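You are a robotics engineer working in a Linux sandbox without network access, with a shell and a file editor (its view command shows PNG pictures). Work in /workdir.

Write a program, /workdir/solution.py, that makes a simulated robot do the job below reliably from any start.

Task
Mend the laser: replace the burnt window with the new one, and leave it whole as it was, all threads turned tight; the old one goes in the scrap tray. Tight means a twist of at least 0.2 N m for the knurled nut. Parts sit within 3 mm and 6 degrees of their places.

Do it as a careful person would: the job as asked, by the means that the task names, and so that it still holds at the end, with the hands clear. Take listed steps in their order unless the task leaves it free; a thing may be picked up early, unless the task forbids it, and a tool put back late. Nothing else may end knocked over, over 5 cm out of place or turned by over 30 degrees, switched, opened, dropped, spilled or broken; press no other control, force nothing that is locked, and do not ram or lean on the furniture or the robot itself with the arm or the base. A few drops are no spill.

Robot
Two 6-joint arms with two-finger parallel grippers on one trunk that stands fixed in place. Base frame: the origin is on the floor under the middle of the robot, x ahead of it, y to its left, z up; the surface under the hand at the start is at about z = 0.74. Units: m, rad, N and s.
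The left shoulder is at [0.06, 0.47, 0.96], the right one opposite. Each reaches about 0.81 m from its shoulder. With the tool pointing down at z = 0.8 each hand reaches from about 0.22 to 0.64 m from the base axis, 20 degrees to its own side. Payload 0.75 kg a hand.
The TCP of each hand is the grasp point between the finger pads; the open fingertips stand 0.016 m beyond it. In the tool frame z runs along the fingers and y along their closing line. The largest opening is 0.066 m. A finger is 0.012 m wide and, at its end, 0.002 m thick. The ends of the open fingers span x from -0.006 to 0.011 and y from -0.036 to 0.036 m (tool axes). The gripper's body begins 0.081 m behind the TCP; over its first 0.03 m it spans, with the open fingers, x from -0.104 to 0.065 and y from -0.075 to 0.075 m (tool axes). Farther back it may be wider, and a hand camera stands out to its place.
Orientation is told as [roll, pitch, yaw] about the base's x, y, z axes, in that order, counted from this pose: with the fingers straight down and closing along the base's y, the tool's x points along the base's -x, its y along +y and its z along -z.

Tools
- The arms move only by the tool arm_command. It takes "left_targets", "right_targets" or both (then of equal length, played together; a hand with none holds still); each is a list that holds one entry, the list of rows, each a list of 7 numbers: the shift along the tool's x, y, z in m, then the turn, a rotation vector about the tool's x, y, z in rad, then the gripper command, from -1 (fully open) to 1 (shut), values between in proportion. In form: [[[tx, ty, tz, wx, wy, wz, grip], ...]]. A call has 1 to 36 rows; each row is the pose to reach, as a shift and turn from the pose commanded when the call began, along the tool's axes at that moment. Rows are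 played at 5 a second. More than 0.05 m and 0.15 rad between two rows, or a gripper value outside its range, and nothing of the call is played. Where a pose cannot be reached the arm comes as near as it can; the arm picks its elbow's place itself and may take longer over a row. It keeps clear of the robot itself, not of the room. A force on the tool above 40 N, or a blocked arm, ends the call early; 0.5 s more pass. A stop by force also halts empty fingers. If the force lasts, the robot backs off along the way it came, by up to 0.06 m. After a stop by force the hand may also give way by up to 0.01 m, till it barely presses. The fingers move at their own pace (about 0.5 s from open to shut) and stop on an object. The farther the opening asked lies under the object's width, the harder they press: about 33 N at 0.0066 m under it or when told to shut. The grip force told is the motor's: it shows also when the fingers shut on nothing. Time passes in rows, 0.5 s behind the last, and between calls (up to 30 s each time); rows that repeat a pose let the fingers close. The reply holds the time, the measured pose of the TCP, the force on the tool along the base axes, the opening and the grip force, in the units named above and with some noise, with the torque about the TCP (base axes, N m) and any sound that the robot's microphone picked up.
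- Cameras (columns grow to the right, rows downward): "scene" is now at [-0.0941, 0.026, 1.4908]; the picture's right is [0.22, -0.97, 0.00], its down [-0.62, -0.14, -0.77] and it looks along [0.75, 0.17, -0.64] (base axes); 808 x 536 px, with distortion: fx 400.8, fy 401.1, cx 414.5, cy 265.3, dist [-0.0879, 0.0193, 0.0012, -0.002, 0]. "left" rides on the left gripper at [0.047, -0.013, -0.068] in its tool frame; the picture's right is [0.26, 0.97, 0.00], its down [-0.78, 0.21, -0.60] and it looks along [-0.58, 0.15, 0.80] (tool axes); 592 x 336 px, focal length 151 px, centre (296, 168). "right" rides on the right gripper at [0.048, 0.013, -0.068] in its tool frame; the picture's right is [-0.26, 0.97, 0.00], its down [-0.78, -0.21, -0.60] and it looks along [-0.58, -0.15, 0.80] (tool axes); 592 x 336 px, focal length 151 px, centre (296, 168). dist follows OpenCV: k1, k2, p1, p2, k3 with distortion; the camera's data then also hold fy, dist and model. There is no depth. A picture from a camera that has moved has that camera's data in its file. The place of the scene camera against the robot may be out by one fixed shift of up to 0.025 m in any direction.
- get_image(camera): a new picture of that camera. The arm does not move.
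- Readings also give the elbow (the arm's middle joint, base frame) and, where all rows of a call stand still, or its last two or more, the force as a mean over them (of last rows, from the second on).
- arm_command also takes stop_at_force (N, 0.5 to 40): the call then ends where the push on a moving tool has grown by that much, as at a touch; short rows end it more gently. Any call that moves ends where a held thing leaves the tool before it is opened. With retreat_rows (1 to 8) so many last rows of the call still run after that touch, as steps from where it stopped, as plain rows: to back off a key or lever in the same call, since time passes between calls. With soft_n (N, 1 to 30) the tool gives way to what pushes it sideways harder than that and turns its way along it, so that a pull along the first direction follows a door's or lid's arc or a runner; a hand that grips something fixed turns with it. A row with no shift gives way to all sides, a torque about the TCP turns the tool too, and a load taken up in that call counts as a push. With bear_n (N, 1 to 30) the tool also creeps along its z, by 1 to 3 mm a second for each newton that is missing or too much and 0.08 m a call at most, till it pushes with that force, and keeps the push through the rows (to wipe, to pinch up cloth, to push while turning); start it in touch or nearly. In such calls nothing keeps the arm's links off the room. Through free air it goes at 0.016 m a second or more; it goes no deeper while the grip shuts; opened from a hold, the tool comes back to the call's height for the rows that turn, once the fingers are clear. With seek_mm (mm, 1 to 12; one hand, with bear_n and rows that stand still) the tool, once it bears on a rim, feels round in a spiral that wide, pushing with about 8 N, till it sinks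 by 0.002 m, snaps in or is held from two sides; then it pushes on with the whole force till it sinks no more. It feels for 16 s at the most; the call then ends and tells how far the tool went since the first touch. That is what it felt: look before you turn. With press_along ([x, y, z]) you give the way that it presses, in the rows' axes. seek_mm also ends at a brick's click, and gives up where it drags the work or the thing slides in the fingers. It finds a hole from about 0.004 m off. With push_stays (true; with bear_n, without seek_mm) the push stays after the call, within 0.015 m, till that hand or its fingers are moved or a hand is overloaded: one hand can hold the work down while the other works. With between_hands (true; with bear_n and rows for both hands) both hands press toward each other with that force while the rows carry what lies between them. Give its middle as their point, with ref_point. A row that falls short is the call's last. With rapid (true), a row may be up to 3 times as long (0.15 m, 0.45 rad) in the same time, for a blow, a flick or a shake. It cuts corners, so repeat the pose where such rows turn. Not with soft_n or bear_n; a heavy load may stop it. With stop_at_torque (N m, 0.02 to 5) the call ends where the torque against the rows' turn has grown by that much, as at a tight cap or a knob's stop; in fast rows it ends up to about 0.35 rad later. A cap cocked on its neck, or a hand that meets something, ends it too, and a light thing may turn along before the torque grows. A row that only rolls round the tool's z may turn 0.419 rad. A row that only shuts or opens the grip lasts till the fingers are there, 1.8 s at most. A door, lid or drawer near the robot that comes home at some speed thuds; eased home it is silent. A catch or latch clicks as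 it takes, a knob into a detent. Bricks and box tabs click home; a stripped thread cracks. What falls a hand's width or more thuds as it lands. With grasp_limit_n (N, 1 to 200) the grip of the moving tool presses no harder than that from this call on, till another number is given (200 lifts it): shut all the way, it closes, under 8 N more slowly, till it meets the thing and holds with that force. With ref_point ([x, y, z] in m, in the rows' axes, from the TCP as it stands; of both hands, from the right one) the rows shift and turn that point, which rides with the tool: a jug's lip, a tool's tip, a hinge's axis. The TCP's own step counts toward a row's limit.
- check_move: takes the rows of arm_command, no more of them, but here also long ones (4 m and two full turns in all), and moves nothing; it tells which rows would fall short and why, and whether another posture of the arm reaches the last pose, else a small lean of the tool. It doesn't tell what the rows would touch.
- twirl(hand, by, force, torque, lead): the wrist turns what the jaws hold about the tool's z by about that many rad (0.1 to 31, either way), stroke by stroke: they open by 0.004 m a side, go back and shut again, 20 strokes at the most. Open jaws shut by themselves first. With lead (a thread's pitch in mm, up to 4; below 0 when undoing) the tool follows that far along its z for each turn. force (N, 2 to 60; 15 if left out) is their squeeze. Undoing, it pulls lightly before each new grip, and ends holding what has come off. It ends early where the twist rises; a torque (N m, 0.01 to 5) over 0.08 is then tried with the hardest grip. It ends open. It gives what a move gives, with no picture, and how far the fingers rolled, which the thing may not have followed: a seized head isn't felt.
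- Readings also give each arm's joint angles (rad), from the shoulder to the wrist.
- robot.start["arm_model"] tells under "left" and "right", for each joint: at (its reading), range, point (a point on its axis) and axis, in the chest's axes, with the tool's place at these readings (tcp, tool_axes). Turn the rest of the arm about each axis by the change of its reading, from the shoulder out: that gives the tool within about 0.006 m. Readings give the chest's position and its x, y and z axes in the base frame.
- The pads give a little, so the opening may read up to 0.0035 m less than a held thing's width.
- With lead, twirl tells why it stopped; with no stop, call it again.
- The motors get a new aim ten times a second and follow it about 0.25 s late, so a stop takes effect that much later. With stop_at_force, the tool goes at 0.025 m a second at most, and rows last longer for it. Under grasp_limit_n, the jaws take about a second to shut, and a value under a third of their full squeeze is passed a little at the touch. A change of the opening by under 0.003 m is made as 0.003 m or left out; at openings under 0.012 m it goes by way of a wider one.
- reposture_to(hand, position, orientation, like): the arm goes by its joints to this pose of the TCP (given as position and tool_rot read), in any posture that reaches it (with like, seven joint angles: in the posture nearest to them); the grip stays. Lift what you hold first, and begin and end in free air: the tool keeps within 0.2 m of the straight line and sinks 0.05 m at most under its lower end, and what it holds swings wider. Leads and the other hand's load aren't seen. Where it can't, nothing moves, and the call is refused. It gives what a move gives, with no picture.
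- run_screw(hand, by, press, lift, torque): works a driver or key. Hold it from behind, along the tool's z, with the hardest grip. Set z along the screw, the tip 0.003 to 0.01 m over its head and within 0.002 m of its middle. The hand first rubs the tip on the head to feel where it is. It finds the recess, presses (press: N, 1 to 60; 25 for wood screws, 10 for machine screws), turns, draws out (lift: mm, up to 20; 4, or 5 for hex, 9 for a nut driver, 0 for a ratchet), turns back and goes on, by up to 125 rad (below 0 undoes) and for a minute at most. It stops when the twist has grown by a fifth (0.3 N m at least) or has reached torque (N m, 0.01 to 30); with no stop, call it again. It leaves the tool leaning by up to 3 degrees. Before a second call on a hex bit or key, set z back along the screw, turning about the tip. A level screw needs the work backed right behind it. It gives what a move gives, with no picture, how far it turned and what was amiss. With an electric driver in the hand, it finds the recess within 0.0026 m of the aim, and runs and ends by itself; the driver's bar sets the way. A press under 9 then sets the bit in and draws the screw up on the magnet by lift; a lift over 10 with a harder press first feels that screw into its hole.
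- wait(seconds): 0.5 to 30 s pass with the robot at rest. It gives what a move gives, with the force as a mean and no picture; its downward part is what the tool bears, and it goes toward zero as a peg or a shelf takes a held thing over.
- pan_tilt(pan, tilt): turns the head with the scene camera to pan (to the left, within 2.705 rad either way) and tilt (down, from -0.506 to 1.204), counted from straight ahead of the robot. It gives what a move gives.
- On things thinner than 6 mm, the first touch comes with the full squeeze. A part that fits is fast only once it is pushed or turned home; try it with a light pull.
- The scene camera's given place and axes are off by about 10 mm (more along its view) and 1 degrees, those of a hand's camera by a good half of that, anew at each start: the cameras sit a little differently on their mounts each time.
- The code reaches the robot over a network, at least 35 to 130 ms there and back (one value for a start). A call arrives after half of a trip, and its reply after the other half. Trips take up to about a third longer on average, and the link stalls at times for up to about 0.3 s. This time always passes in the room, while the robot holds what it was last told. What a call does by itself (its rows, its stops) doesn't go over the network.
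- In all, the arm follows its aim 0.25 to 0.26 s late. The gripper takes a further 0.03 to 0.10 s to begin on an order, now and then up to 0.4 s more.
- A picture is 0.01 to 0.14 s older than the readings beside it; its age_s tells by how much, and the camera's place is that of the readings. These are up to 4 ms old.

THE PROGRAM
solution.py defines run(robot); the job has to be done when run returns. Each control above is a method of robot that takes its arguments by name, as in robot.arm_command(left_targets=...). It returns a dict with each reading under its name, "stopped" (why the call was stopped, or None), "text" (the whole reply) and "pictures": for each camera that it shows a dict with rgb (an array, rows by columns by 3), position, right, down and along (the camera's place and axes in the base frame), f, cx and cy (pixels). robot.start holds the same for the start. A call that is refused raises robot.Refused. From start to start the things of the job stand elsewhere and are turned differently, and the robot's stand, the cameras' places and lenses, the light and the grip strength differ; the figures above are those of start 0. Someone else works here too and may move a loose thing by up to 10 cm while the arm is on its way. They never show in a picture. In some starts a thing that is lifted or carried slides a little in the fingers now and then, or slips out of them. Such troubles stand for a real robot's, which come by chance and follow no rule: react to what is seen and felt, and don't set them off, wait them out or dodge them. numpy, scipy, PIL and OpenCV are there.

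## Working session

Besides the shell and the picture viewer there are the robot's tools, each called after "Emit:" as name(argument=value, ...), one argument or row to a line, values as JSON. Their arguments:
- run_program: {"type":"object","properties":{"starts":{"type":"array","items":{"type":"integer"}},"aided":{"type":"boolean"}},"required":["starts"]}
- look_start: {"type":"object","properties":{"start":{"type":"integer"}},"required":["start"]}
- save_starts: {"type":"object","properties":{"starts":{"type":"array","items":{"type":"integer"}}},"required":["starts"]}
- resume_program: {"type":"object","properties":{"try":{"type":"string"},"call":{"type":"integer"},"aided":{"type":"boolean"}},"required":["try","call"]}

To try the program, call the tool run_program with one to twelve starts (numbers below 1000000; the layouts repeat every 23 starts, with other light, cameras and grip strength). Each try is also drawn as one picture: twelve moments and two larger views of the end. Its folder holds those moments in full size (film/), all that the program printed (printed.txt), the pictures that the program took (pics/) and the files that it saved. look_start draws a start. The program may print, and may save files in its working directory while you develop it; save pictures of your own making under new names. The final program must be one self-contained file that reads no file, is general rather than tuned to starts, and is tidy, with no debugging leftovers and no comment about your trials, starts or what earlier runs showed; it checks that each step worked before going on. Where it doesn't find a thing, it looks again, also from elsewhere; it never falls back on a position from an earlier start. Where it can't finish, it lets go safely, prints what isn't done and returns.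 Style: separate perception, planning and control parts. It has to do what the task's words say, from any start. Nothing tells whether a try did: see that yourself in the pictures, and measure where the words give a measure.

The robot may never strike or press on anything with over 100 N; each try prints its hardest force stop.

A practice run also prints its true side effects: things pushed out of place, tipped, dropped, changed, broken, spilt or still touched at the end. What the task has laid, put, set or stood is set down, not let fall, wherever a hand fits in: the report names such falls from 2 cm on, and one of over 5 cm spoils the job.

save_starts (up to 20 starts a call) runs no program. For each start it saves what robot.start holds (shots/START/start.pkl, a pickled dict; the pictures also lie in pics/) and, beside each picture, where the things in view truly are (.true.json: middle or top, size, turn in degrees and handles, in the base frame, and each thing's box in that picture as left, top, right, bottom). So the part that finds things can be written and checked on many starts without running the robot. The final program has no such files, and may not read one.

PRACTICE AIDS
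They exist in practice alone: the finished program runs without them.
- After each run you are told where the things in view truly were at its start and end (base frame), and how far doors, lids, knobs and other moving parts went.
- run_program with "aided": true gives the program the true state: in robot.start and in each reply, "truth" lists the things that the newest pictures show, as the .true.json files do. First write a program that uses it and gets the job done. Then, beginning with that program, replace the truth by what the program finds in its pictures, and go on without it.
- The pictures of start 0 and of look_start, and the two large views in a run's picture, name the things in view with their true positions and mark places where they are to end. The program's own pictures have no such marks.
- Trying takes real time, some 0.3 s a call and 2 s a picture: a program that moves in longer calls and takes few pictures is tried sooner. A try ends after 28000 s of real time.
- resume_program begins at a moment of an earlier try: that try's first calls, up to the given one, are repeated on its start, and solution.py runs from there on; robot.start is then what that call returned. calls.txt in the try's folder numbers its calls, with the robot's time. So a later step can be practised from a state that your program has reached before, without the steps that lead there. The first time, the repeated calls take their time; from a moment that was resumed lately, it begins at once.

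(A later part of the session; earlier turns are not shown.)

```bash
cd /workdir && ls dev && cat dev/mk.sh && cat dev/dbg9.py
```

```text
Ts.pkl
cams6.pkl
dbg.py
dbg2.py
dbg3.py
dbg4.py
dbg5.py
dbg6.py
dbg7.py
dbg8.py
dbg9.py
ed.py
ev.sh
exp1.py
exp2.py
exp3.py
fing.pkl
fing.py
fing2.py
fr.py
fr2.py
fr3.py
g.pkl
geo1.py
geo2.py
geo3.py
he.py
kin.py
lib0.py
mk.sh
mont.py
mount.pkl
pnp0.py
rl.py
solution_064.py
solution_070.py
solution_073.py
solution_074.py
src
src_042
src_045
src_047
src_048
src_052
src_057
src_063
src_067
src_070
src_073
src_074
src_old
st.py
st2.py
t1.py
t_fall.py
t_new.py
t_nut.py
t_plan.py
t_room.py
t_sight.py
t_state.py
tr.sh
trk.py
x0.py
x1.py
x2.py
x3.py
zoom.py
#!/bin/bash
# usage: mk.sh [extra files...]  -> solution.py
cd /workdir; cat dev/src/*.py "$@" > solution.py; python3 -m py_compile solution.py
# practice only: puts the new window in awkward places, to exercise the recovery
def MAIN(job):
    b = job.bench; rng = np.random.default_rng(); part = b.new
    job.prepare()
    scenario = rng.choice(['lean', 'platform', 'rim'], p=[0.38, 0.42, 0.2]); print('scenario', scenario)
    def put(hand, P, out):
        grip = inverse(hand.hold)
        opts = [Q @ grip for Q in (P, P @ HALF_TURN)]
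        goal = min([T for T in opts if hand.arm.reaches(T, stretch=0.6)] or opts, key=lambda T: T[2, 2])
        hand.travel(shifted(goal, out + UP * 0.02)); hand._go(shifted(goal, out + UP * 0.004), near=2 * MM, height=2 * MM)
        hand._go(shifted(goal, UP * 0.002), 0.004, near=2 * MM, height=2 * MM)
        hand.arm.open_to(0.06); hand.arm.glide(backed(goal, 0.05), 0.008)
    def stage(part):
        hand = job.fetch(part)
        if scenario == 'lean':
            P = b.laser @ pose(axes=turn(-UP * np.pi / 2)) @ pose((rng.uniform(-0.035, 0.035), -0.06, 0)) @ resting(WINDOW, (1.17, 0, 0))
            put(hand, P, np.array([-0.015, 0, 0]))
        elif scenario == 'rim':
            P = level_pose(b.tray.pose[:3, 3] * (1, 1, 0) + (-0.098, -0.02, TABLE_Z), -np.pi / 2) @ resting(WINDOW, (0.3, 0, 0))
            put(hand, P, UP * 0.005)
        else:
            yaw = rng.choice([-1, 1]) * rng.uniform(25, 42) * DEG
            d = np.array([abs(np.sin(yaw)), -np.sign(yaw) * np.cos(yaw), 0]); target = np.array([0.187, 0.13, TABLE_Z])
            hand.lay(level_pose(target + 0.11 * d, yaw))
            shift = target - part.pose[:3, 3]; shift[2] = 0
            for G, opening in list(plate_presses(WINDOW))[1]:
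                T = part.pose @ G
                if b._sweeps(hand.arm, part, T, shift, opening):
                    hand.drag(part, T, shift, opening); break
            else: print('no staging press')
    first = [1]
    def step(part):
        if first:
            stage(part); first.pop()
            raise Slipped('staged')
        print('believed', _P(part.pose), 'grip' , job.holder(part) is None and job.any_grip(part, part.pose) is not None)
        job.move(part) if scenario == 'rim' else None
        job.make_ready(part)
    try:
        job.persist('stage', step, part); print('recovered', _P(part.pose))
    except Trouble as e: print('FAILED', e)
    for hand in job.hands: job.clear_away(hand)
```

```bash
cd /workdir && tail -5 solution.py
```

```text
        job.make_ready(part)
    try:
        job.persist('stage', step, part); print('recovered', _P(part.pose))
    except Trouble as e: print('FAILED', e)
    for hand in job.hands: job.clear_away(hand)
```

Emit:
run_program(
  starts=[506,507,508,509,510,511,512,513,514,515],
)

```text
start 506: the program ran to its end; ended at 442 s after 195 calls; force stops 0; side effects: none; picture: runs/077_start506/film.png
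truly, at the start (base frame, m): new window middle [0.55, -0.143, 0.746], turned 44.0 degrees; air jet block middle [0.443, 0.01, 0.84], turned -90.0 degrees; copper nozzle middle [0.443, 0.01, 0.865], turned -90.0 degrees; knurled nut middle [0.443, 0.058, 0.868], turned -90.0 degrees; knurled nut middle [0.443, -0.038, 0.868], turned -90.0 degrees; burnt window middle [0.443, 0.01, 0.826], turned -90.0 degrees; scrap tray top [0.448, 0.28, 0.744], turned -90.0 degrees; scrap tray middle [0.448, 0.28, 0.755], turned -90.0 degrees; clean pad middle [0.428, -0.24, 0.742], turned -90.0 degrees; leaflet middle [0.751, 0.091, 0.873], turned -86.0 degrees
truly, at the end (base frame, m): new window middle [0.442, 0.452, 0.746], turned 179.0 degrees; air jet block middle [0.443, 0.01, 0.84], turned -90.0 degrees; copper nozzle middle [0.443, 0.01, 0.865], turned -90.0 degrees; knurled nut middle [0.443, 0.058, 0.868], turned -90.0 degrees; knurled nut middle [0.443, -0.038, 0.868], turned -90.0 degrees; burnt window middle [0.443, 0.01, 0.826], turned -90.0 degrees; scrap tray top [0.448, 0.28, 0.744], turned -90.0 degrees; scrap tray middle [0.448, 0.28, 0.755], turned -90.0 degrees; clean pad middle [0.428, -0.24, 0.742], turned -90.0 degrees
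scenario platform
Could not yet stage: staged.
believed [182.1 118.3 740. ] [ 0.   0.  27.2] grip False
recovered [441.3 450.3 737.4] [-0.2  0.3 89.5]

start 507: the program ran to its end; ended at 495 s after 219 calls; force stops 0; side effects: none; picture: runs/077_start507/film.png
truly, at the start (base frame, m): new window middle [0.503, -0.221, 0.75], turned -97.0 degrees; air jet block middle [0.443, 0.01, 0.84], turned -90.0 degrees; copper nozzle middle [0.443, 0.01, 0.865], turned -90.0 degrees; knurled nut middle [0.443, 0.058, 0.868], turned -90.0 degrees; knurled nut middle [0.443, -0.038, 0.868], turned -90.0 degrees; burnt window middle [0.443, 0.01, 0.826], turned -90.0 degrees; scrap tray top [0.448, 0.28, 0.744], turned -90.0 degrees; clean pad middle [0.451, -0.198, 0.742], turned -79.0 degrees; scrap tray middle [0.448, 0.28, 0.755], turned -90.0 degrees
truly, at the end (base frame, m): new window middle [0.387, -0.003, 0.796], turned -180.0 degrees; air jet block middle [0.443, 0.01, 0.84], turned -90.0 degrees; copper nozzle middle [0.443, 0.01, 0.865], turned -90.0 degrees; knurled nut middle [0.443, 0.058, 0.868], turned -90.0 degrees; knurled nut middle [0.443, -0.038, 0.868], turned -90.0 degrees; burnt window middle [0.443, 0.01, 0.826], turned -90.0 degrees; scrap tray top [0.448, 0.28, 0.744], turned -90.0 degrees; scrap tray middle [0.448, 0.28, 0.755], turned -90.0 degrees; clean pad middle [0.451, -0.198, 0.742], turned -79.0 degrees
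scenario lean
Could not yet stage: staged.
believed [409.1  -2.9 740. ] [ 0.   0.  89.3] grip True
Could not yet stage: the new window is not where it was.
believed [408.6  -2.9 740. ] [ 0.   0.  89.3] grip True
Could not yet stage: the new window is not where it was.
believed [409.   -3.2 740. ] [ 0.   0.  89.2] grip False
Could not yet stage: no hand can get at the new window.
believed [409.   -3.2 740. ] [ 0.   0.  89.2] grip False
Could not yet stage: no hand can get at the new window.
believed [408.5  -3.1 740. ] [ 0.   0.  89.3] grip False
Could not yet stage: no hand can get at the new window.
believed [409.   -3.2 740. ] [ 0.   0.  89.2] grip False
Could not yet stage: no hand can get at the new window.
believed [408.5  -3.2 740. ] [ 0.   0.  89.2] grip False
FAILED no hand can get at the new window

start 508: the program ran to its end; ended at 270 s after 125 calls; force stops 0; side effects: none; picture: runs/077_start508/film.png
truly, at the start (base frame, m): new window middle [0.322, -0.173, 0.75], turned 57.0 degrees; air jet block middle [0.443, 0.01, 0.84], turned -90.0 degrees; copper nozzle middle [0.443, 0.01, 0.865], turned -90.0 degrees; knurled nut middle [0.443, 0.058, 0.868], turned -90.0 degrees; knurled nut middle [0.443, -0.038, 0.868], turned -90.0 degrees; burnt window middle [0.443, 0.01, 0.826], turned -90.0 degrees; scrap tray top [0.448, 0.28, 0.744], turned -90.0 degrees; clean pad middle [0.318, -0.115, 0.742], turned -92.0 degrees; scrap tray middle [0.448, 0.28, 0.755], turned -90.0 degrees; leaflet middle [0.713, -0.078, 0.873], turned -93.0 degrees
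truly, at the end (base frame, m): new window middle [0.255, 0.219, 0.746], turned 59.0 degrees; air jet block middle [0.443, 0.01, 0.84], turned -90.0 degrees; copper nozzle middle [0.443, 0.01, 0.865], turned -90.0 degrees; knurled nut middle [0.443, 0.058, 0.868], turned -90.0 degrees; knurled nut middle [0.443, -0.038, 0.868], turned -90.0 degrees; burnt window middle [0.443, 0.01, 0.826], turned -90.0 degrees; scrap tray top [0.448, 0.28, 0.744], turned -90.0 degrees; scrap tray middle [0.448, 0.28, 0.755], turned -90.0 degrees; clean pad middle [0.318, -0.115, 0.742], turned -92.0 degrees
scenario platform
Could not yet stage: staged.
believed [256.2 218.1 740. ] [  0.    0.  -31.3] grip True
recovered [256.2 218.1 740. ] [  0.    0.  -31.3]

start 509: the program ran to its end; ended at 456 s after 203 calls; force stops 0; side effects: none; picture: runs/077_start509/film.png
truly, at the start (base frame, m): new window middle [0.496, -0.105, 0.746], turned 8.0 degrees; air jet block middle [0.443, 0.01, 0.84], turned -90.0 degrees; copper nozzle middle [0.443, 0.01, 0.865], turned -90.0 degrees; knurled nut middle [0.443, 0.058, 0.868], turned -90.0 degrees; knurled nut middle [0.443, -0.038, 0.868], turned -90.0 degrees; burnt window middle [0.443, 0.01, 0.826], turned -90.0 degrees; scrap tray top [0.448, 0.28, 0.744], turned -90.0 degrees; scrap tray middle [0.448, 0.28, 0.755], turned -90.0 degrees; clean pad middle [0.428, -0.24, 0.742], turned -90.0 degrees
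truly, at the end (base frame, m): new window middle [0.345, -0.03, 0.752], turned 0.0 degrees; air jet block middle [0.443, 0.01, 0.84], turned -90.0 degrees; copper nozzle middle [0.443, 0.01, 0.865], turned -90.0 degrees; knurled nut middle [0.443, 0.058, 0.868], turned -90.0 degrees; knurled nut middle [0.443, -0.038, 0.868], turned -90.0 degrees; burnt window middle [0.443, 0.01, 0.826], turned -90.0 degrees; scrap tray top [0.448, 0.28, 0.744], turned -90.0 degrees; scrap tray middle [0.448, 0.28, 0.755], turned -90.0 degrees; clean pad middle [0.428, -0.24, 0.742], turned -90.0 degrees
scenario lean
Could not yet stage: the new window is not where it was.
Could not yet stage: staged.
believed [350.5 -21.2 740. ] [ -0.   -0.  -90.8] grip True
recovered [350.5 -21.2 740. ] [ -0.   -0.  -90.8]

start 510: the program ran to its end; ended at 595 s after 257 calls; force stops 0; side effects: none; picture: runs/077_start510/film.png
truly, at the start (base frame, m): new window middle [0.439, -0.178, 0.75], turned 43.0 degrees; air jet block middle [0.443, 0.01, 0.84], turned -90.0 degrees; copper nozzle middle [0.443, 0.01, 0.865], turned -90.0 degrees; knurled nut middle [0.443, 0.058, 0.868], turned -90.0 degrees; knurled nut middle [0.443, -0.038, 0.868], turned -90.0 degrees; burnt window middle [0.443, 0.01, 0.826], turned -90.0 degrees; scrap tray top [0.448, 0.28, 0.744], turned -90.0 degrees; clean pad middle [0.429, -0.265, 0.742], turned -99.0 degrees; scrap tray middle [0.448, 0.28, 0.755], turned -90.0 degrees
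truly, at the end (base frame, m): new window middle [0.386, 0.022, 0.796], turned -175.0 degrees; air jet block middle [0.443, 0.01, 0.84], turned -90.0 degrees; copper nozzle middle [0.443, 0.01, 0.865], turned -90.0 degrees; knurled nut middle [0.443, 0.058, 0.868], turned -90.0 degrees; knurled nut middle [0.443, -0.038, 0.868], turned -90.0 degrees; burnt window middle [0.443, 0.01, 0.826], turned -90.0 degrees; scrap tray top [0.448, 0.28, 0.744], turned -90.0 degrees; scrap tray middle [0.448, 0.28, 0.755], turned -90.0 degrees; clean pad middle [0.429, -0.265, 0.742], turned -99.0 degrees
scenario lean
Could not yet stage: the new window is not where it was.
Could not yet stage: staged.
believed [407.3  27.9 740. ] [  0.    0.  -85.5] grip True
Could not yet stage: the new window is not where it was.
believed [407.3  27.9 740. ] [  0.    0.  -85.4] grip True
Could not yet stage: the new window is not where it was.
believed [407.2  27.9 740. ] [  0.    0.  -85.5] grip False
Could not yet stage: the new window is not where it was.
believed [407.2  27.9 740. ] [  0.    0.  -85.5] grip False
Could not yet stage: the new window is not where it was.
believed [407.2  27.9 740. ] [  0.    0.  -85.5] grip False
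Could not yet stage: the new window is not where it was.
believed [407.2  27.9 740. ] [  0.    0.  -85.5] grip False
FAILED the new window is not where it was

start 511: the program ran to its end; ended at 331 s after 154 calls; force stops 0; side effects: none; picture: runs/077_start511/film.png
truly, at the start (base frame, m): new window middle [0.42, -0.211, 0.75], turned -36.0 degrees; air jet block middle [0.493, 0.11, 0.84], turned -90.0 degrees; copper nozzle middle [0.493, 0.11, 0.865], turned -90.0 degrees; knurled nut middle [0.493, 0.158, 0.868], turned -90.0 degrees; knurled nut middle [0.493, 0.062, 0.868], turned -90.0 degrees; burnt window middle [0.493, 0.11, 0.826], turned -90.0 degrees; scrap tray top [0.498, 0.38, 0.744], turned -90.0 degrees; clean pad middle [0.47, -0.188, 0.742], turned -123.0 degrees; scrap tray middle [0.498, 0.38, 0.755], turned -90.0 degrees
truly, at the end (base frame, m): new window middle [0.389, 0.258, 0.746], turned 88.0 degrees; air jet block middle [0.493, 0.11, 0.84], turned -90.0 degrees; copper nozzle middle [0.493, 0.11, 0.865], turned -90.0 degrees; knurled nut middle [0.493, 0.158, 0.868], turned -90.0 degrees; knurled nut middle [0.493, 0.062, 0.868], turned -90.0 degrees; burnt window middle [0.493, 0.11, 0.826], turned -90.0 degrees; scrap tray top [0.498, 0.38, 0.744], turned -90.0 degrees; scrap tray middle [0.498, 0.38, 0.755], turned -90.0 degrees; clean pad middle [0.47, -0.188, 0.742], turned -123.0 degrees
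scenario rim
Could not yet stage: staged.
believed [402.9 367.  751.4] [ 16.5  -8.5 -88.8] grip True
recovered [393.1 258.8 738.9] [ -1.1  -0.2 179.8]

start 512: the program ran to its end; ended at 344 s after 152 calls; force stops 0; side effects: none; picture: runs/077_start512/film.png
truly, at the start (base frame, m): new window middle [0.533, -0.06, 0.75], turned -177.0 degrees; air jet block middle [0.493, 0.11, 0.84], turned -90.0 degrees; copper nozzle middle [0.493, 0.11, 0.865], turned -90.0 degrees; knurled nut middle [0.493, 0.158, 0.868], turned -90.0 degrees; knurled nut middle [0.493, 0.062, 0.868], turned -90.0 degrees; burnt window middle [0.493, 0.11, 0.826], turned -90.0 degrees; scrap tray top [0.498, 0.38, 0.744], turned -90.0 degrees; clean pad middle [0.539, -0.105, 0.742], turned -58.0 degrees; scrap tray middle [0.498, 0.38, 0.755], turned -90.0 degrees
truly, at the end (base frame, m): new window middle [0.305, 0.292, 0.746], turned -89.0 degrees; air jet block middle [0.493, 0.11, 0.84], turned -90.0 degrees; copper nozzle middle [0.493, 0.11, 0.865], turned -90.0 degrees; knurled nut middle [0.493, 0.158, 0.868], turned -90.0 degrees; knurled nut middle [0.493, 0.062, 0.868], turned -90.0 degrees; burnt window middle [0.493, 0.11, 0.826], turned -90.0 degrees; scrap tray top [0.498, 0.38, 0.744], turned -90.0 degrees; scrap tray middle [0.498, 0.38, 0.755], turned -90.0 degrees
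scenario lean
Could not yet stage: staged.
believed [442.5 134.9 791.6] [ 47.3 -48.  -80.9] grip True
recovered [302.6 289.4 738.2] [-0.7 -0.3  0.1]

start 513: the program ran to its end; ended at 420 s after 194 calls; force stops 0; side effects: none; picture: runs/077_start513/film.png
truly, at the start (base frame, m): new window middle [0.509, -0.223, 0.75], turned -152.0 degrees; air jet block middle [0.443, 0.01, 0.84], turned -90.0 degrees; copper nozzle middle [0.443, 0.01, 0.865], turned -90.0 degrees; knurled nut middle [0.443, 0.058, 0.868], turned -90.0 degrees; knurled nut middle [0.443, -0.038, 0.868], turned -90.0 degrees; burnt window middle [0.443, 0.01, 0.826], turned -90.0 degrees; scrap tray top [0.448, 0.28, 0.744], turned -90.0 degrees; clean pad middle [0.523, -0.177, 0.742], turned -89.0 degrees; scrap tray middle [0.448, 0.28, 0.755], turned -90.0 degrees
truly, at the end (base frame, m): new window middle [0.248, 0.223, 0.746], turned 63.0 degrees; air jet block middle [0.443, 0.01, 0.84], turned -90.0 degrees; copper nozzle middle [0.443, 0.01, 0.865], turned -90.0 degrees; knurled nut middle [0.443, 0.058, 0.868], turned -90.0 degrees; knurled nut middle [0.443, -0.038, 0.868], turned -90.0 degrees; burnt window middle [0.443, 0.01, 0.826], turned -90.0 degrees; scrap tray top [0.448, 0.28, 0.744], turned -90.0 degrees; scrap tray middle [0.448, 0.28, 0.755], turned -90.0 degrees
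scenario platform
Could not yet stage: it slipped out of the fingers.
Could not yet stage: it slipped out of the fingers.
Could not yet stage: the left arm did not get through.
Could not yet stage: the left arm did not get through.
Could not yet stage: staged.
believed [247.  217.3 740. ] [  0.    0.  -28.2] grip True
recovered [247.  217.3 740. ] [  0.    0.  -28.2]

start 514: the program ran to its end; ended at 503 s after 247 calls; force stops 1, the hardest at 40 N; side effects: none; picture: runs/077_start514/film.png
truly, at the start (base frame, m): new window middle [0.517, -0.035, 0.746], turned 161.0 degrees; air jet block middle [0.443, 0.11, 0.84], turned -90.0 degrees; copper nozzle middle [0.443, 0.11, 0.865], turned -90.0 degrees; knurled nut middle [0.443, 0.158, 0.868], turned -90.0 degrees; knurled nut middle [0.443, 0.062, 0.868], turned -90.0 degrees; burnt window middle [0.443, 0.11, 0.826], turned -90.0 degrees; scrap tray top [0.448, 0.38, 0.744], turned -90.0 degrees; clean pad middle [0.428, -0.14, 0.742], turned -90.0 degrees
truly, at the end (base frame, m): new window middle [0.34, 0.349, 0.746], turned -88.0 degrees; air jet block middle [0.443, 0.11, 0.84], turned -90.0 degrees; copper nozzle middle [0.443, 0.11, 0.865], turned -90.0 degrees; knurled nut middle [0.443, 0.158, 0.868], turned -90.0 degrees; knurled nut middle [0.443, 0.062, 0.868], turned -90.0 degrees; burnt window middle [0.443, 0.11, 0.826], turned -90.0 degrees; scrap tray top [0.448, 0.38, 0.744], turned -90.0 degrees; scrap tray middle [0.448, 0.38, 0.755], turned -90.0 degrees; clean pad middle [0.428, -0.14, 0.742], turned -90.0 degrees
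scenario platform
Could not yet stage: staged.
believed [182.3 114.1 740. ] [ 0.   0.  27.1] grip False
Could not yet stage: the left arm did not get through.
believed [189.1 113.4 740. ] [ 0.   0.  27.7] grip False
recovered [328.4 348.6 739.4] [  -1.8   -0.5 -180. ]

start 515: the program ran to its end; ended at 278 s after 129 calls; force stops 0; side effects: none; picture: runs/077_start515/film.png
truly, at the start (base frame, m): new window middle [0.34, -0.082, 0.746], turned -77.0 degrees; air jet block middle [0.443, 0.01, 0.84], turned -90.0 degrees; copper nozzle middle [0.443, 0.01, 0.865], turned -90.0 degrees; knurled nut middle [0.443, 0.058, 0.868], turned -90.0 degrees; knurled nut middle [0.443, -0.038, 0.868], turned -90.0 degrees; burnt window middle [0.443, 0.01, 0.826], turned -90.0 degrees; scrap tray top [0.448, 0.28, 0.744], turned -90.0 degrees; clean pad middle [0.428, -0.24, 0.742], turned -90.0 degrees; scrap tray middle [0.448, 0.28, 0.755], turned -90.0 degrees; leaflet middle [0.652, -0.024, 0.873], turned -96.0 degrees
truly, at the end (base frame, m): new window middle [0.443, 0.454, 0.746], turned 178.0 degrees; air jet block middle [0.443, 0.01, 0.84], turned -90.0 degrees; copper nozzle middle [0.443, 0.01, 0.865], turned -90.0 degrees; knurled nut middle [0.443, 0.058, 0.868], turned -90.0 degrees; knurled nut middle [0.443, -0.038, 0.868], turned -90.0 degrees; burnt window middle [0.443, 0.01, 0.826], turned -90.0 degrees; scrap tray top [0.448, 0.28, 0.744], turned -90.0 degrees; scrap tray middle [0.448, 0.28, 0.755], turned -90.0 degrees; clean pad middle [0.428, -0.24, 0.742], turned -90.0 degrees
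scenario lean
Could not yet stage: staged.
believed [395.4  10.2 793.5] [ 50.7 -51.3 -79.6] grip True
recovered [446.5 448.6 736.2] [  1.1  -2.1 -90.1]
```

```bash
cd /workdir && ls runs/077_start507 && grep -n -v "^$" runs/077_start507/log.txt | sed -n 1,140p | cut -c1-200 | tail -90
```

```text
calls.txt
film
film.png
fits.pkl
log.txt
pics
pics.pkl
printed.txt
solution.py
state12_102.py
state12_118.py
state12_141.py
state12_158.py
state12_173.py
state12_188.py
state12_203.py
state12_49.py
51:= get_bearings left done in 6
52:#37 t86 arm l 9r [-12.5  15.5 -53.2] g-1.00  p[418.2  43.2 995.3] r[-0.5  0.8 74.5] F[ 5.5 -7.3 -2. ] T[  0. -10.   4.] w66.0 gf0.0  
53:#38 t88 arm l 6r [ 7.5 -9.5 50.2] g-1.00  p[427.1  33.1 968.3] r[-2.3  2.  74.5] F[-2.9  4.2  1.6] T[20. 26. -1.] w66.0 gf0.1  
54:#39 t90 arm l 9r [-12.5  19.  -64.6] g-1.00  p[ 411.2   52.2 1015.8] r[-0.9  1.  74.5] F[-5.3  6.6 -7.2] T[-33. -19.  -3.] w66.0 gf0.1  
55:#40 t92 arm l 7r [ 5.2 -8.  63.1] g-1.00  p[417.3  44.6 953.9] r[-0.9  1.  74.6] F[ 11.6 -13.5   4.7] T[30. 16.  1.] w66.0 gf0.1  
56:#41 t94 arm l 9r [-12.1  18.5 -63.4] g-1.00  p[ 402.8   61.8 1019. ] r[-1.   1.2 74.6] F[-7.5  9.4 -7.7] T[-21. -33.   0.] w66.0 gf0.1  
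57:#42 t96 arm l 7r [ 2.2 -3.9 67.6] g-1.00  p[406.7  56.9 954.3] r[-1.1  1.3 74.6] F[ 7.3 -8.8  4.4] T[35. 16.  2.] w66.0 gf0.0  
58:#43 t99 arm l 10r [-11.3  17.2 -61.8] g-1.00  p[ 390.7   75.8 1012. ] r[-0.8  1.2 74.6] F[-3.7  4.3 -5.1] T[-17. -29.  -3.] w66.0 gf0.2  
59:#44 t101 arm l 7r [-0.4  1.6 68.4] g-1.00  p[392.   73.5 949.6] r[-1.7  1.6 74.7] F[ 6.2 -6.3  3.3] T[23. 27. -2.] w66.0 gf0.0  
60:#45 t106 arm l 22r [-282.8  175.3 -117.4] g-1.00  p[ 299.   393.6 1050.6] r[-0.8 -1.6  6.2] F[10.3 -4.1  3. ] T[-21. -27.   0.] w66.0 gf0.0  
61:#46 t108 arm l 5r [ 3.1 24.2 -3.1] g-1.00  p[ 288.7  419.5 1056.5] r[-0.4 -1.6  1. ] F[ 2.9 -1.2  4.2] T[ -4. -12.   2.] w66.0 gf0.1  
62:#47 image scene
63:   fit 0.70 150 [-0.1  2.4  0.3] [-7.4  3.6 -1. ]
64:= search scrap tray [444.9 285.5 740. ] [0.  0.  0.3] []
65:#48 image scene
66:   fit 0.68 159 [-0.3  3.1 -0.6] [ 2.6  1.3 -1.1]
67:   fit 0.22 159 [-0.2 -1.7  3.7] [-5.9  1.7 -1. ]
68:   fit 0.22 159 [-0.3 -1.7 -1. ] [-3.9 -0.2 -0.7]
69:= search new window [ 509.4 -221.   740. ] [ 0.   0.  -5.6] []
70:PRINT scenario lean
71:#49 t111 arm l 1r [0. 0. 0.] g-1.00  p[ 288.3  419.5 1055.9] r[-0.4 -1.5  1.1] F[ 1.8 -2.4  2.4] T[-4. -7.  5.] w66.0 gf0.1  
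72:== STEP lay the new window ready t=111 real=91
73:#50 t112 arm r 2r [ 0. -0.  0.] g-0.80  p[ 283.5 -406.4 1060.8] r[-0.3 -2.4  0.3] F[-1.8 -0.2 -1.9] T[ 12. -20.   5.] w60.0 gf0.0  
74:#51 t117 arm r 20r [-218.1  161.9  119.5] g-0.80  p[ 505.  -247.3  939.4] r[  1.1  13.8 -95.5] F[-6.1 -3.7 -2.2] T[-11.  26.   6.] w60.0 gf0.1  
75:#52 t120 arm r 12r [-27.4  -3.9  99.4] g-0.80  p[ 505.6 -247.1  843.8] r[  1.6  13.9 -95.2] F[-4.2 -0.1 -0.2] T[ 13. -21. -10.] w60.0 gf0.1  
76:#53 image right
77:   fit 0.94 144 [-0.8  0.3  0.4] [-7.2 -0.8 -0.5]
78:  found [ 502.1 -221.2  739.5] [-0.8  0.3 -5.2] []
79:#54 t124 arm r 12r [ 0.1 -9.  51.8] g-0.80  p[ 501.2 -235.3  790. ] r[  0.9  13.2 -95.3] F[5.9 0.9 0.3] T[ 1. 25.  5.] w60.0 gf0.1  
80:  settle True 0 [-1.5  0.6  1.7] [-0.1 -0.2  0.1] st 0.474
81:#55 image right
82:   fit 0.94 114 [-0.9  1.5  0.3] [0.1 1.5 0.1]
83:  found [ 502.1 -219.8  739.6] [-1.6  1.9 -4.9] []
84:#56 t127 arm r 13r [ 4.   2.5 27.3] g-0.80  p[ 501.7 -226.   763.8] r[ -0.3  12.2 -95.4] F[-7.2 -4.9  0.1] T[-4. -4.  2.] w60.0 gf0.1  
85:#57 t128 arm r 1r [-2.4 -2.6  2. ] g-0.80  p[ 502.3 -225.4  763.9] r[ -0.2  12.4 -95.2] F[7.2 2.8 0.1] T[-2. 31.  0.] w60.0 gf0.0  
86:#58 t128 arm r 1r [-0.9 -1.   0.5] g-0.80  p[ 502.1 -225.4  763.7] r[ -0.2  12.3 -95.2] F[8.  3.5 1.2] T[-7. 21.  3.] w60.0 gf0.1  
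87:#59 t129 arm r 1r [-0.3 -0.3  0.2] g-0.80  p[ 501.2 -225.7  763.1] r[ -0.3  12.3 -95.2] F[8.6 4.5 1.1] T[-10.  27.   5.] w60.0 gf0.1  
88:  settle True 3 [-0.4 -0.4 -0.4] [-0.1  0.1  0.1] st 0.483
89:#60 t130 arm r 2r [-0.  0.  0.] g1.00  p[ 501.1 -225.7  763. ] r[ -0.4  12.3 -95.2] F[2.3 0.7 2.4] T[3. 5. 6.] w43.6 gf33.3  
90:  grip 43.6 [-0.3 -0.4 -0.3] 5
91:#61 t133 arm r 11r [  6.9   2.7 -24.2] g1.00  p[ 498.3 -227.4  777.4] r[ -1.2  11.7 -95.1] F[ 2.3  1.4 -5. ] T[-15.  18.   5.] w43.6 gf32.2  
92:#62 image right
93:   fit 0.93 106 [-0.4  0.4  0.2] [0.  0.7 0.4]
94:  held [ 499.4 -221.   754.3] [-2.5  3.2 -4.5] in [ 2.5  0.  20.9] []
95:= pick right done in 13
96:#63 t136 arm r 9r [  6.5   2.2 -22.7] g1.00  p[ 499.7 -226.4  799.7] r[ -0.7  12.1 -95.1] F[ 2.6  0.5 -4.8] T[ 5. -8. -3.] w43.6 gf32.9  
97:#64 t139 arm r 14r [  30.4   -0.6 -137.1] g1.00  p[ 501.5 -225.8  940.8] r[ -0.2  12.3 -95.1] F[-7.6 -5.2 -7.2] T[ 14. -15.  -2.] w43.4 gf32.7  
98:#65 t143 arm r 17r [ 167.5 -221.    36.9] g1.00  p[298.4 -38.4 942.9] r[  2.1  14.7 -89.8] F[-4.7 -8.6 -5.7] T[  7. -20.  -5.] w43.4 gf32.7  
99:#66 t147 arm r 14r [-41.3  -7.7 145.1] g1.00  p[297.4 -33.7 792.5] r[  1.8  14.4 -89.4] F[ 3.7  6.9 -3.4] T[ 9. -6. -1.] w43.4 gf32.9  
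100:#67 image right
101:   fit 0.95 107 [-0.4 -0.  -0.1] [ 0.   0.  -4.2]
102:  held [298.9 -26.3 765.5] [-0.3  0.1  0.4] in [ 1.5  0.  25. ] []
103:#68 t149 arm r 6r [-5.6  1.9 13.9] g1.00  p[298.3 -36.4 777.6] r[  2.   14.9 -89.5] F[ 0.9  3.3 -3.5] T[ 10. -10.  -2.] w43.4 gf32.3  
104:  settle True 0 [ 0.1 -1.1 -0.6] [-0.3  0.1 -0. ] st 0.447
105:#69 t152 arm r 11r [-2.3  0.6 12. ] g1.00  p[299.5 -36.6 766.4] r[  2.   14.9 -89.5] F[-0.8 -0.5 -1.8] T[11.  5. -5.] w43.4 gf33.2  
106:#70 t152 arm r 1r [-1.7 -2.5  3.5] g1.00  p[300.5 -35.1 766.5] r[  3.3  16.1 -89.6] F[6.9 8.1 3.1] T[-31.  44.  13.] w43.4 gf32.7  
107:  touch -0.5 2
108:#71 t154 arm r 2r [0. 0. 0.] g-0.80  p[299.  -35.1 765.7] r[  3.1  16.4 -89.6] F[ 4.9  8.4 -0.9] T[-27.  18.   6.] w59.4 gf0.0  
109:#72 t157 arm r 14r [ -2.2   2.1 -47.6] g-0.80  p[298.6 -49.8 811. ] r[  1.9  14.5 -89.8] F[2.4 5.6 0.2] T[ 0. -1.  2.] w59.4 gf0.0  
110:#73 image right
111:   fit 0.93 114 [ 0.1 -0.1 -0.4] [ 0.2 -0.7 -0.6]
112:  found [302.9 -27.7 739.4] [ 0.1 -0.1 -0.2] []
113:= lay right done in 11
114:#74 t160 arm r 10r [ 10.    1.5 -26. ] g-0.80  p[298.3 -51.4 834.3] r[  1.7  14.5 -89.7] F[-1.8 -2.  -3.5] T[16. -9.  1.] w59.4 gf0.1  
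115:#75 t163 arm r 13r [  28.2    2.1 -103.2] g-0.80  p[297.4 -50.7 941.4] r[  1.7  14.4 -89.6] F[-4.1 -7.3 -5. ] T[26. -9. -2.] w59.4 gf0.1  
116:#76 t167 arm r 15r [-282.3   -6.1 -177.4] g-0.80  p[ 289.9 -363.5 1043.5] r[  2.7  -1.8 -13.1] F[7.2 4.8 1. ] T[ 19. -18.  -1.] w59.4 gf0.1  
117:#77 t168 arm r 6r [-13.6 -49.9 -15.8] g-0.80  p[ 286.1 -418.6 1059.9] r[-0.3 -2.6  0.1] F[-4.9 -0.9 -3.5] T[ 6.  0. -5.] w59.4 gf0.1  
118:#78 t170 arm l 2r [0. 0. 0.] g-0.80  p[ 287.5  420.5 1054.8] r[-0.3 -1.3  1.1] F[-2.   1.6 -1.8] T[-10. -13.   2.] w60.0 gf0.1  
119:#79 t173 arm l 15r [  -4.3 -344.5   96.4] g-0.80  p[301.   81.2 957.3] r[-3.4 10.9 73.5] F[-6.1 10.2 -1.1] T[25. 23. -7.] w60.0 gf0.1  
120:#80 t176 arm l 9r [ 71.7 -22.   29.7] g-0.80  p[302.7   0.5 936.6] r[ 0.  14.1 90.8] F[ 2.6 -2.4 -0.5] T[ 7. -7. -4.] w60.0 gf0.0  
121:#81 t179 arm l 12r [-26.6   0.7 100.1] g-0.80  p[303.   -0.4 834.6] r[-0.2 14.2 90.7] F[ 4.7 -7.   1.1] T[21. 22. -3.] w60.0 gf0.0  
122:#82 image left
123:   fit 0.81 116 [-0.4 -0.1 -1.5] [ 2.3 -0.5 -1.2]
124:  found [305.2 -28.3 738.2] [-0.2 -0.2 -1.7] []
125:#83 t182 arm l 12r [ 3.2 -3.5 48.3] g-0.80  p[304.9 -13.8 787.1] r[-0.3 14.7 89.3] F[-2.1  5.2  0.8] T[0. 4. 2.] w60.0 gf0.1  
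126:  settle True 0 [0.6 0.5 0.4] [-0.  -0.1 -0.1] st 0.498
127:#84 image left
128:   fit 0.83 116 [ 0.1 -0.4 -0. ] [0.  0.3 0.7]
129:  found [305.3 -27.9 738.8] [-0.1 -0.5 -1.7] []
130:#85 t186 arm l 12r [-0.9 -0.2 29. ] g-0.80  p[306.8 -22.6 758.2] r[-0.8 14.7 89.2] F[ 3.2 -2.6 -1. ] T[27. 20. -7.] w60.0 gf0.1  
131:#86 t186 arm l 1r [-1.6  0.4 -1.4] g-0.80  p[304.5 -19.6 758.1] r[-0.2 13.6 89.3] F[-4.9  8.3 -0.9] T[-27. -23.   3.] w60.0 gf0.0  
132:#87 t187 arm l 1r [ 0.6 -1.6 -0.5] g-0.80  p[304.6 -19.8 758.3] r[-0.2 13.7 89.2] F[-0.4  1.1  0.4] T[23. 12. -2.] w60.0 gf0.0  
133:#88 t188 arm l 1r [ 0.4 -0.3 -0.3] g-0.80  p[305.6 -21.9 760.3] r[-0.3 14.  89.2] F[-6.1  8.2  0.5] T[-17. -22.  -2.] w60.0 gf0.1  
134:#89 t189 arm l 1r [-2.7  1.1  1.5] g-0.80  p[305.1 -21.1 758.8] r[-0.4 14.1 89.1] F[ 4.5 -7.3 -0.4] T[33. 15. -7.] w60.0 gf0.0  
135:  settle True 4 [0.2 0.6 0.3] [-0.6 -0.4  0.1] st 0.506
136:#90 t190 arm l 2r [-0.  0.  0.] g1.00  p[305.  -20.8 758.8] r[-0.3 14.1 88.8] F[ 0.3 -1.2  0. ] T[  7. -11. -10.] w43.4 gf32.8  
137:  grip 43.4 [0.3 0.3 0.3] 6
138:#91 t193 arm l 10r [  7.3  -0.1 -22.8] g1.00  p[303.8 -17.9 771.8] r[ 0.3 13.2 89.2] F[-1.6  2.2 -5. ] T[-26. -23.   3.] w43.4 gf32.9  
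139:#92 image left
140:   fit 0.81 106 [ 0.4 -0.1 -0. ] [-0.1  0.1  0.6]
```

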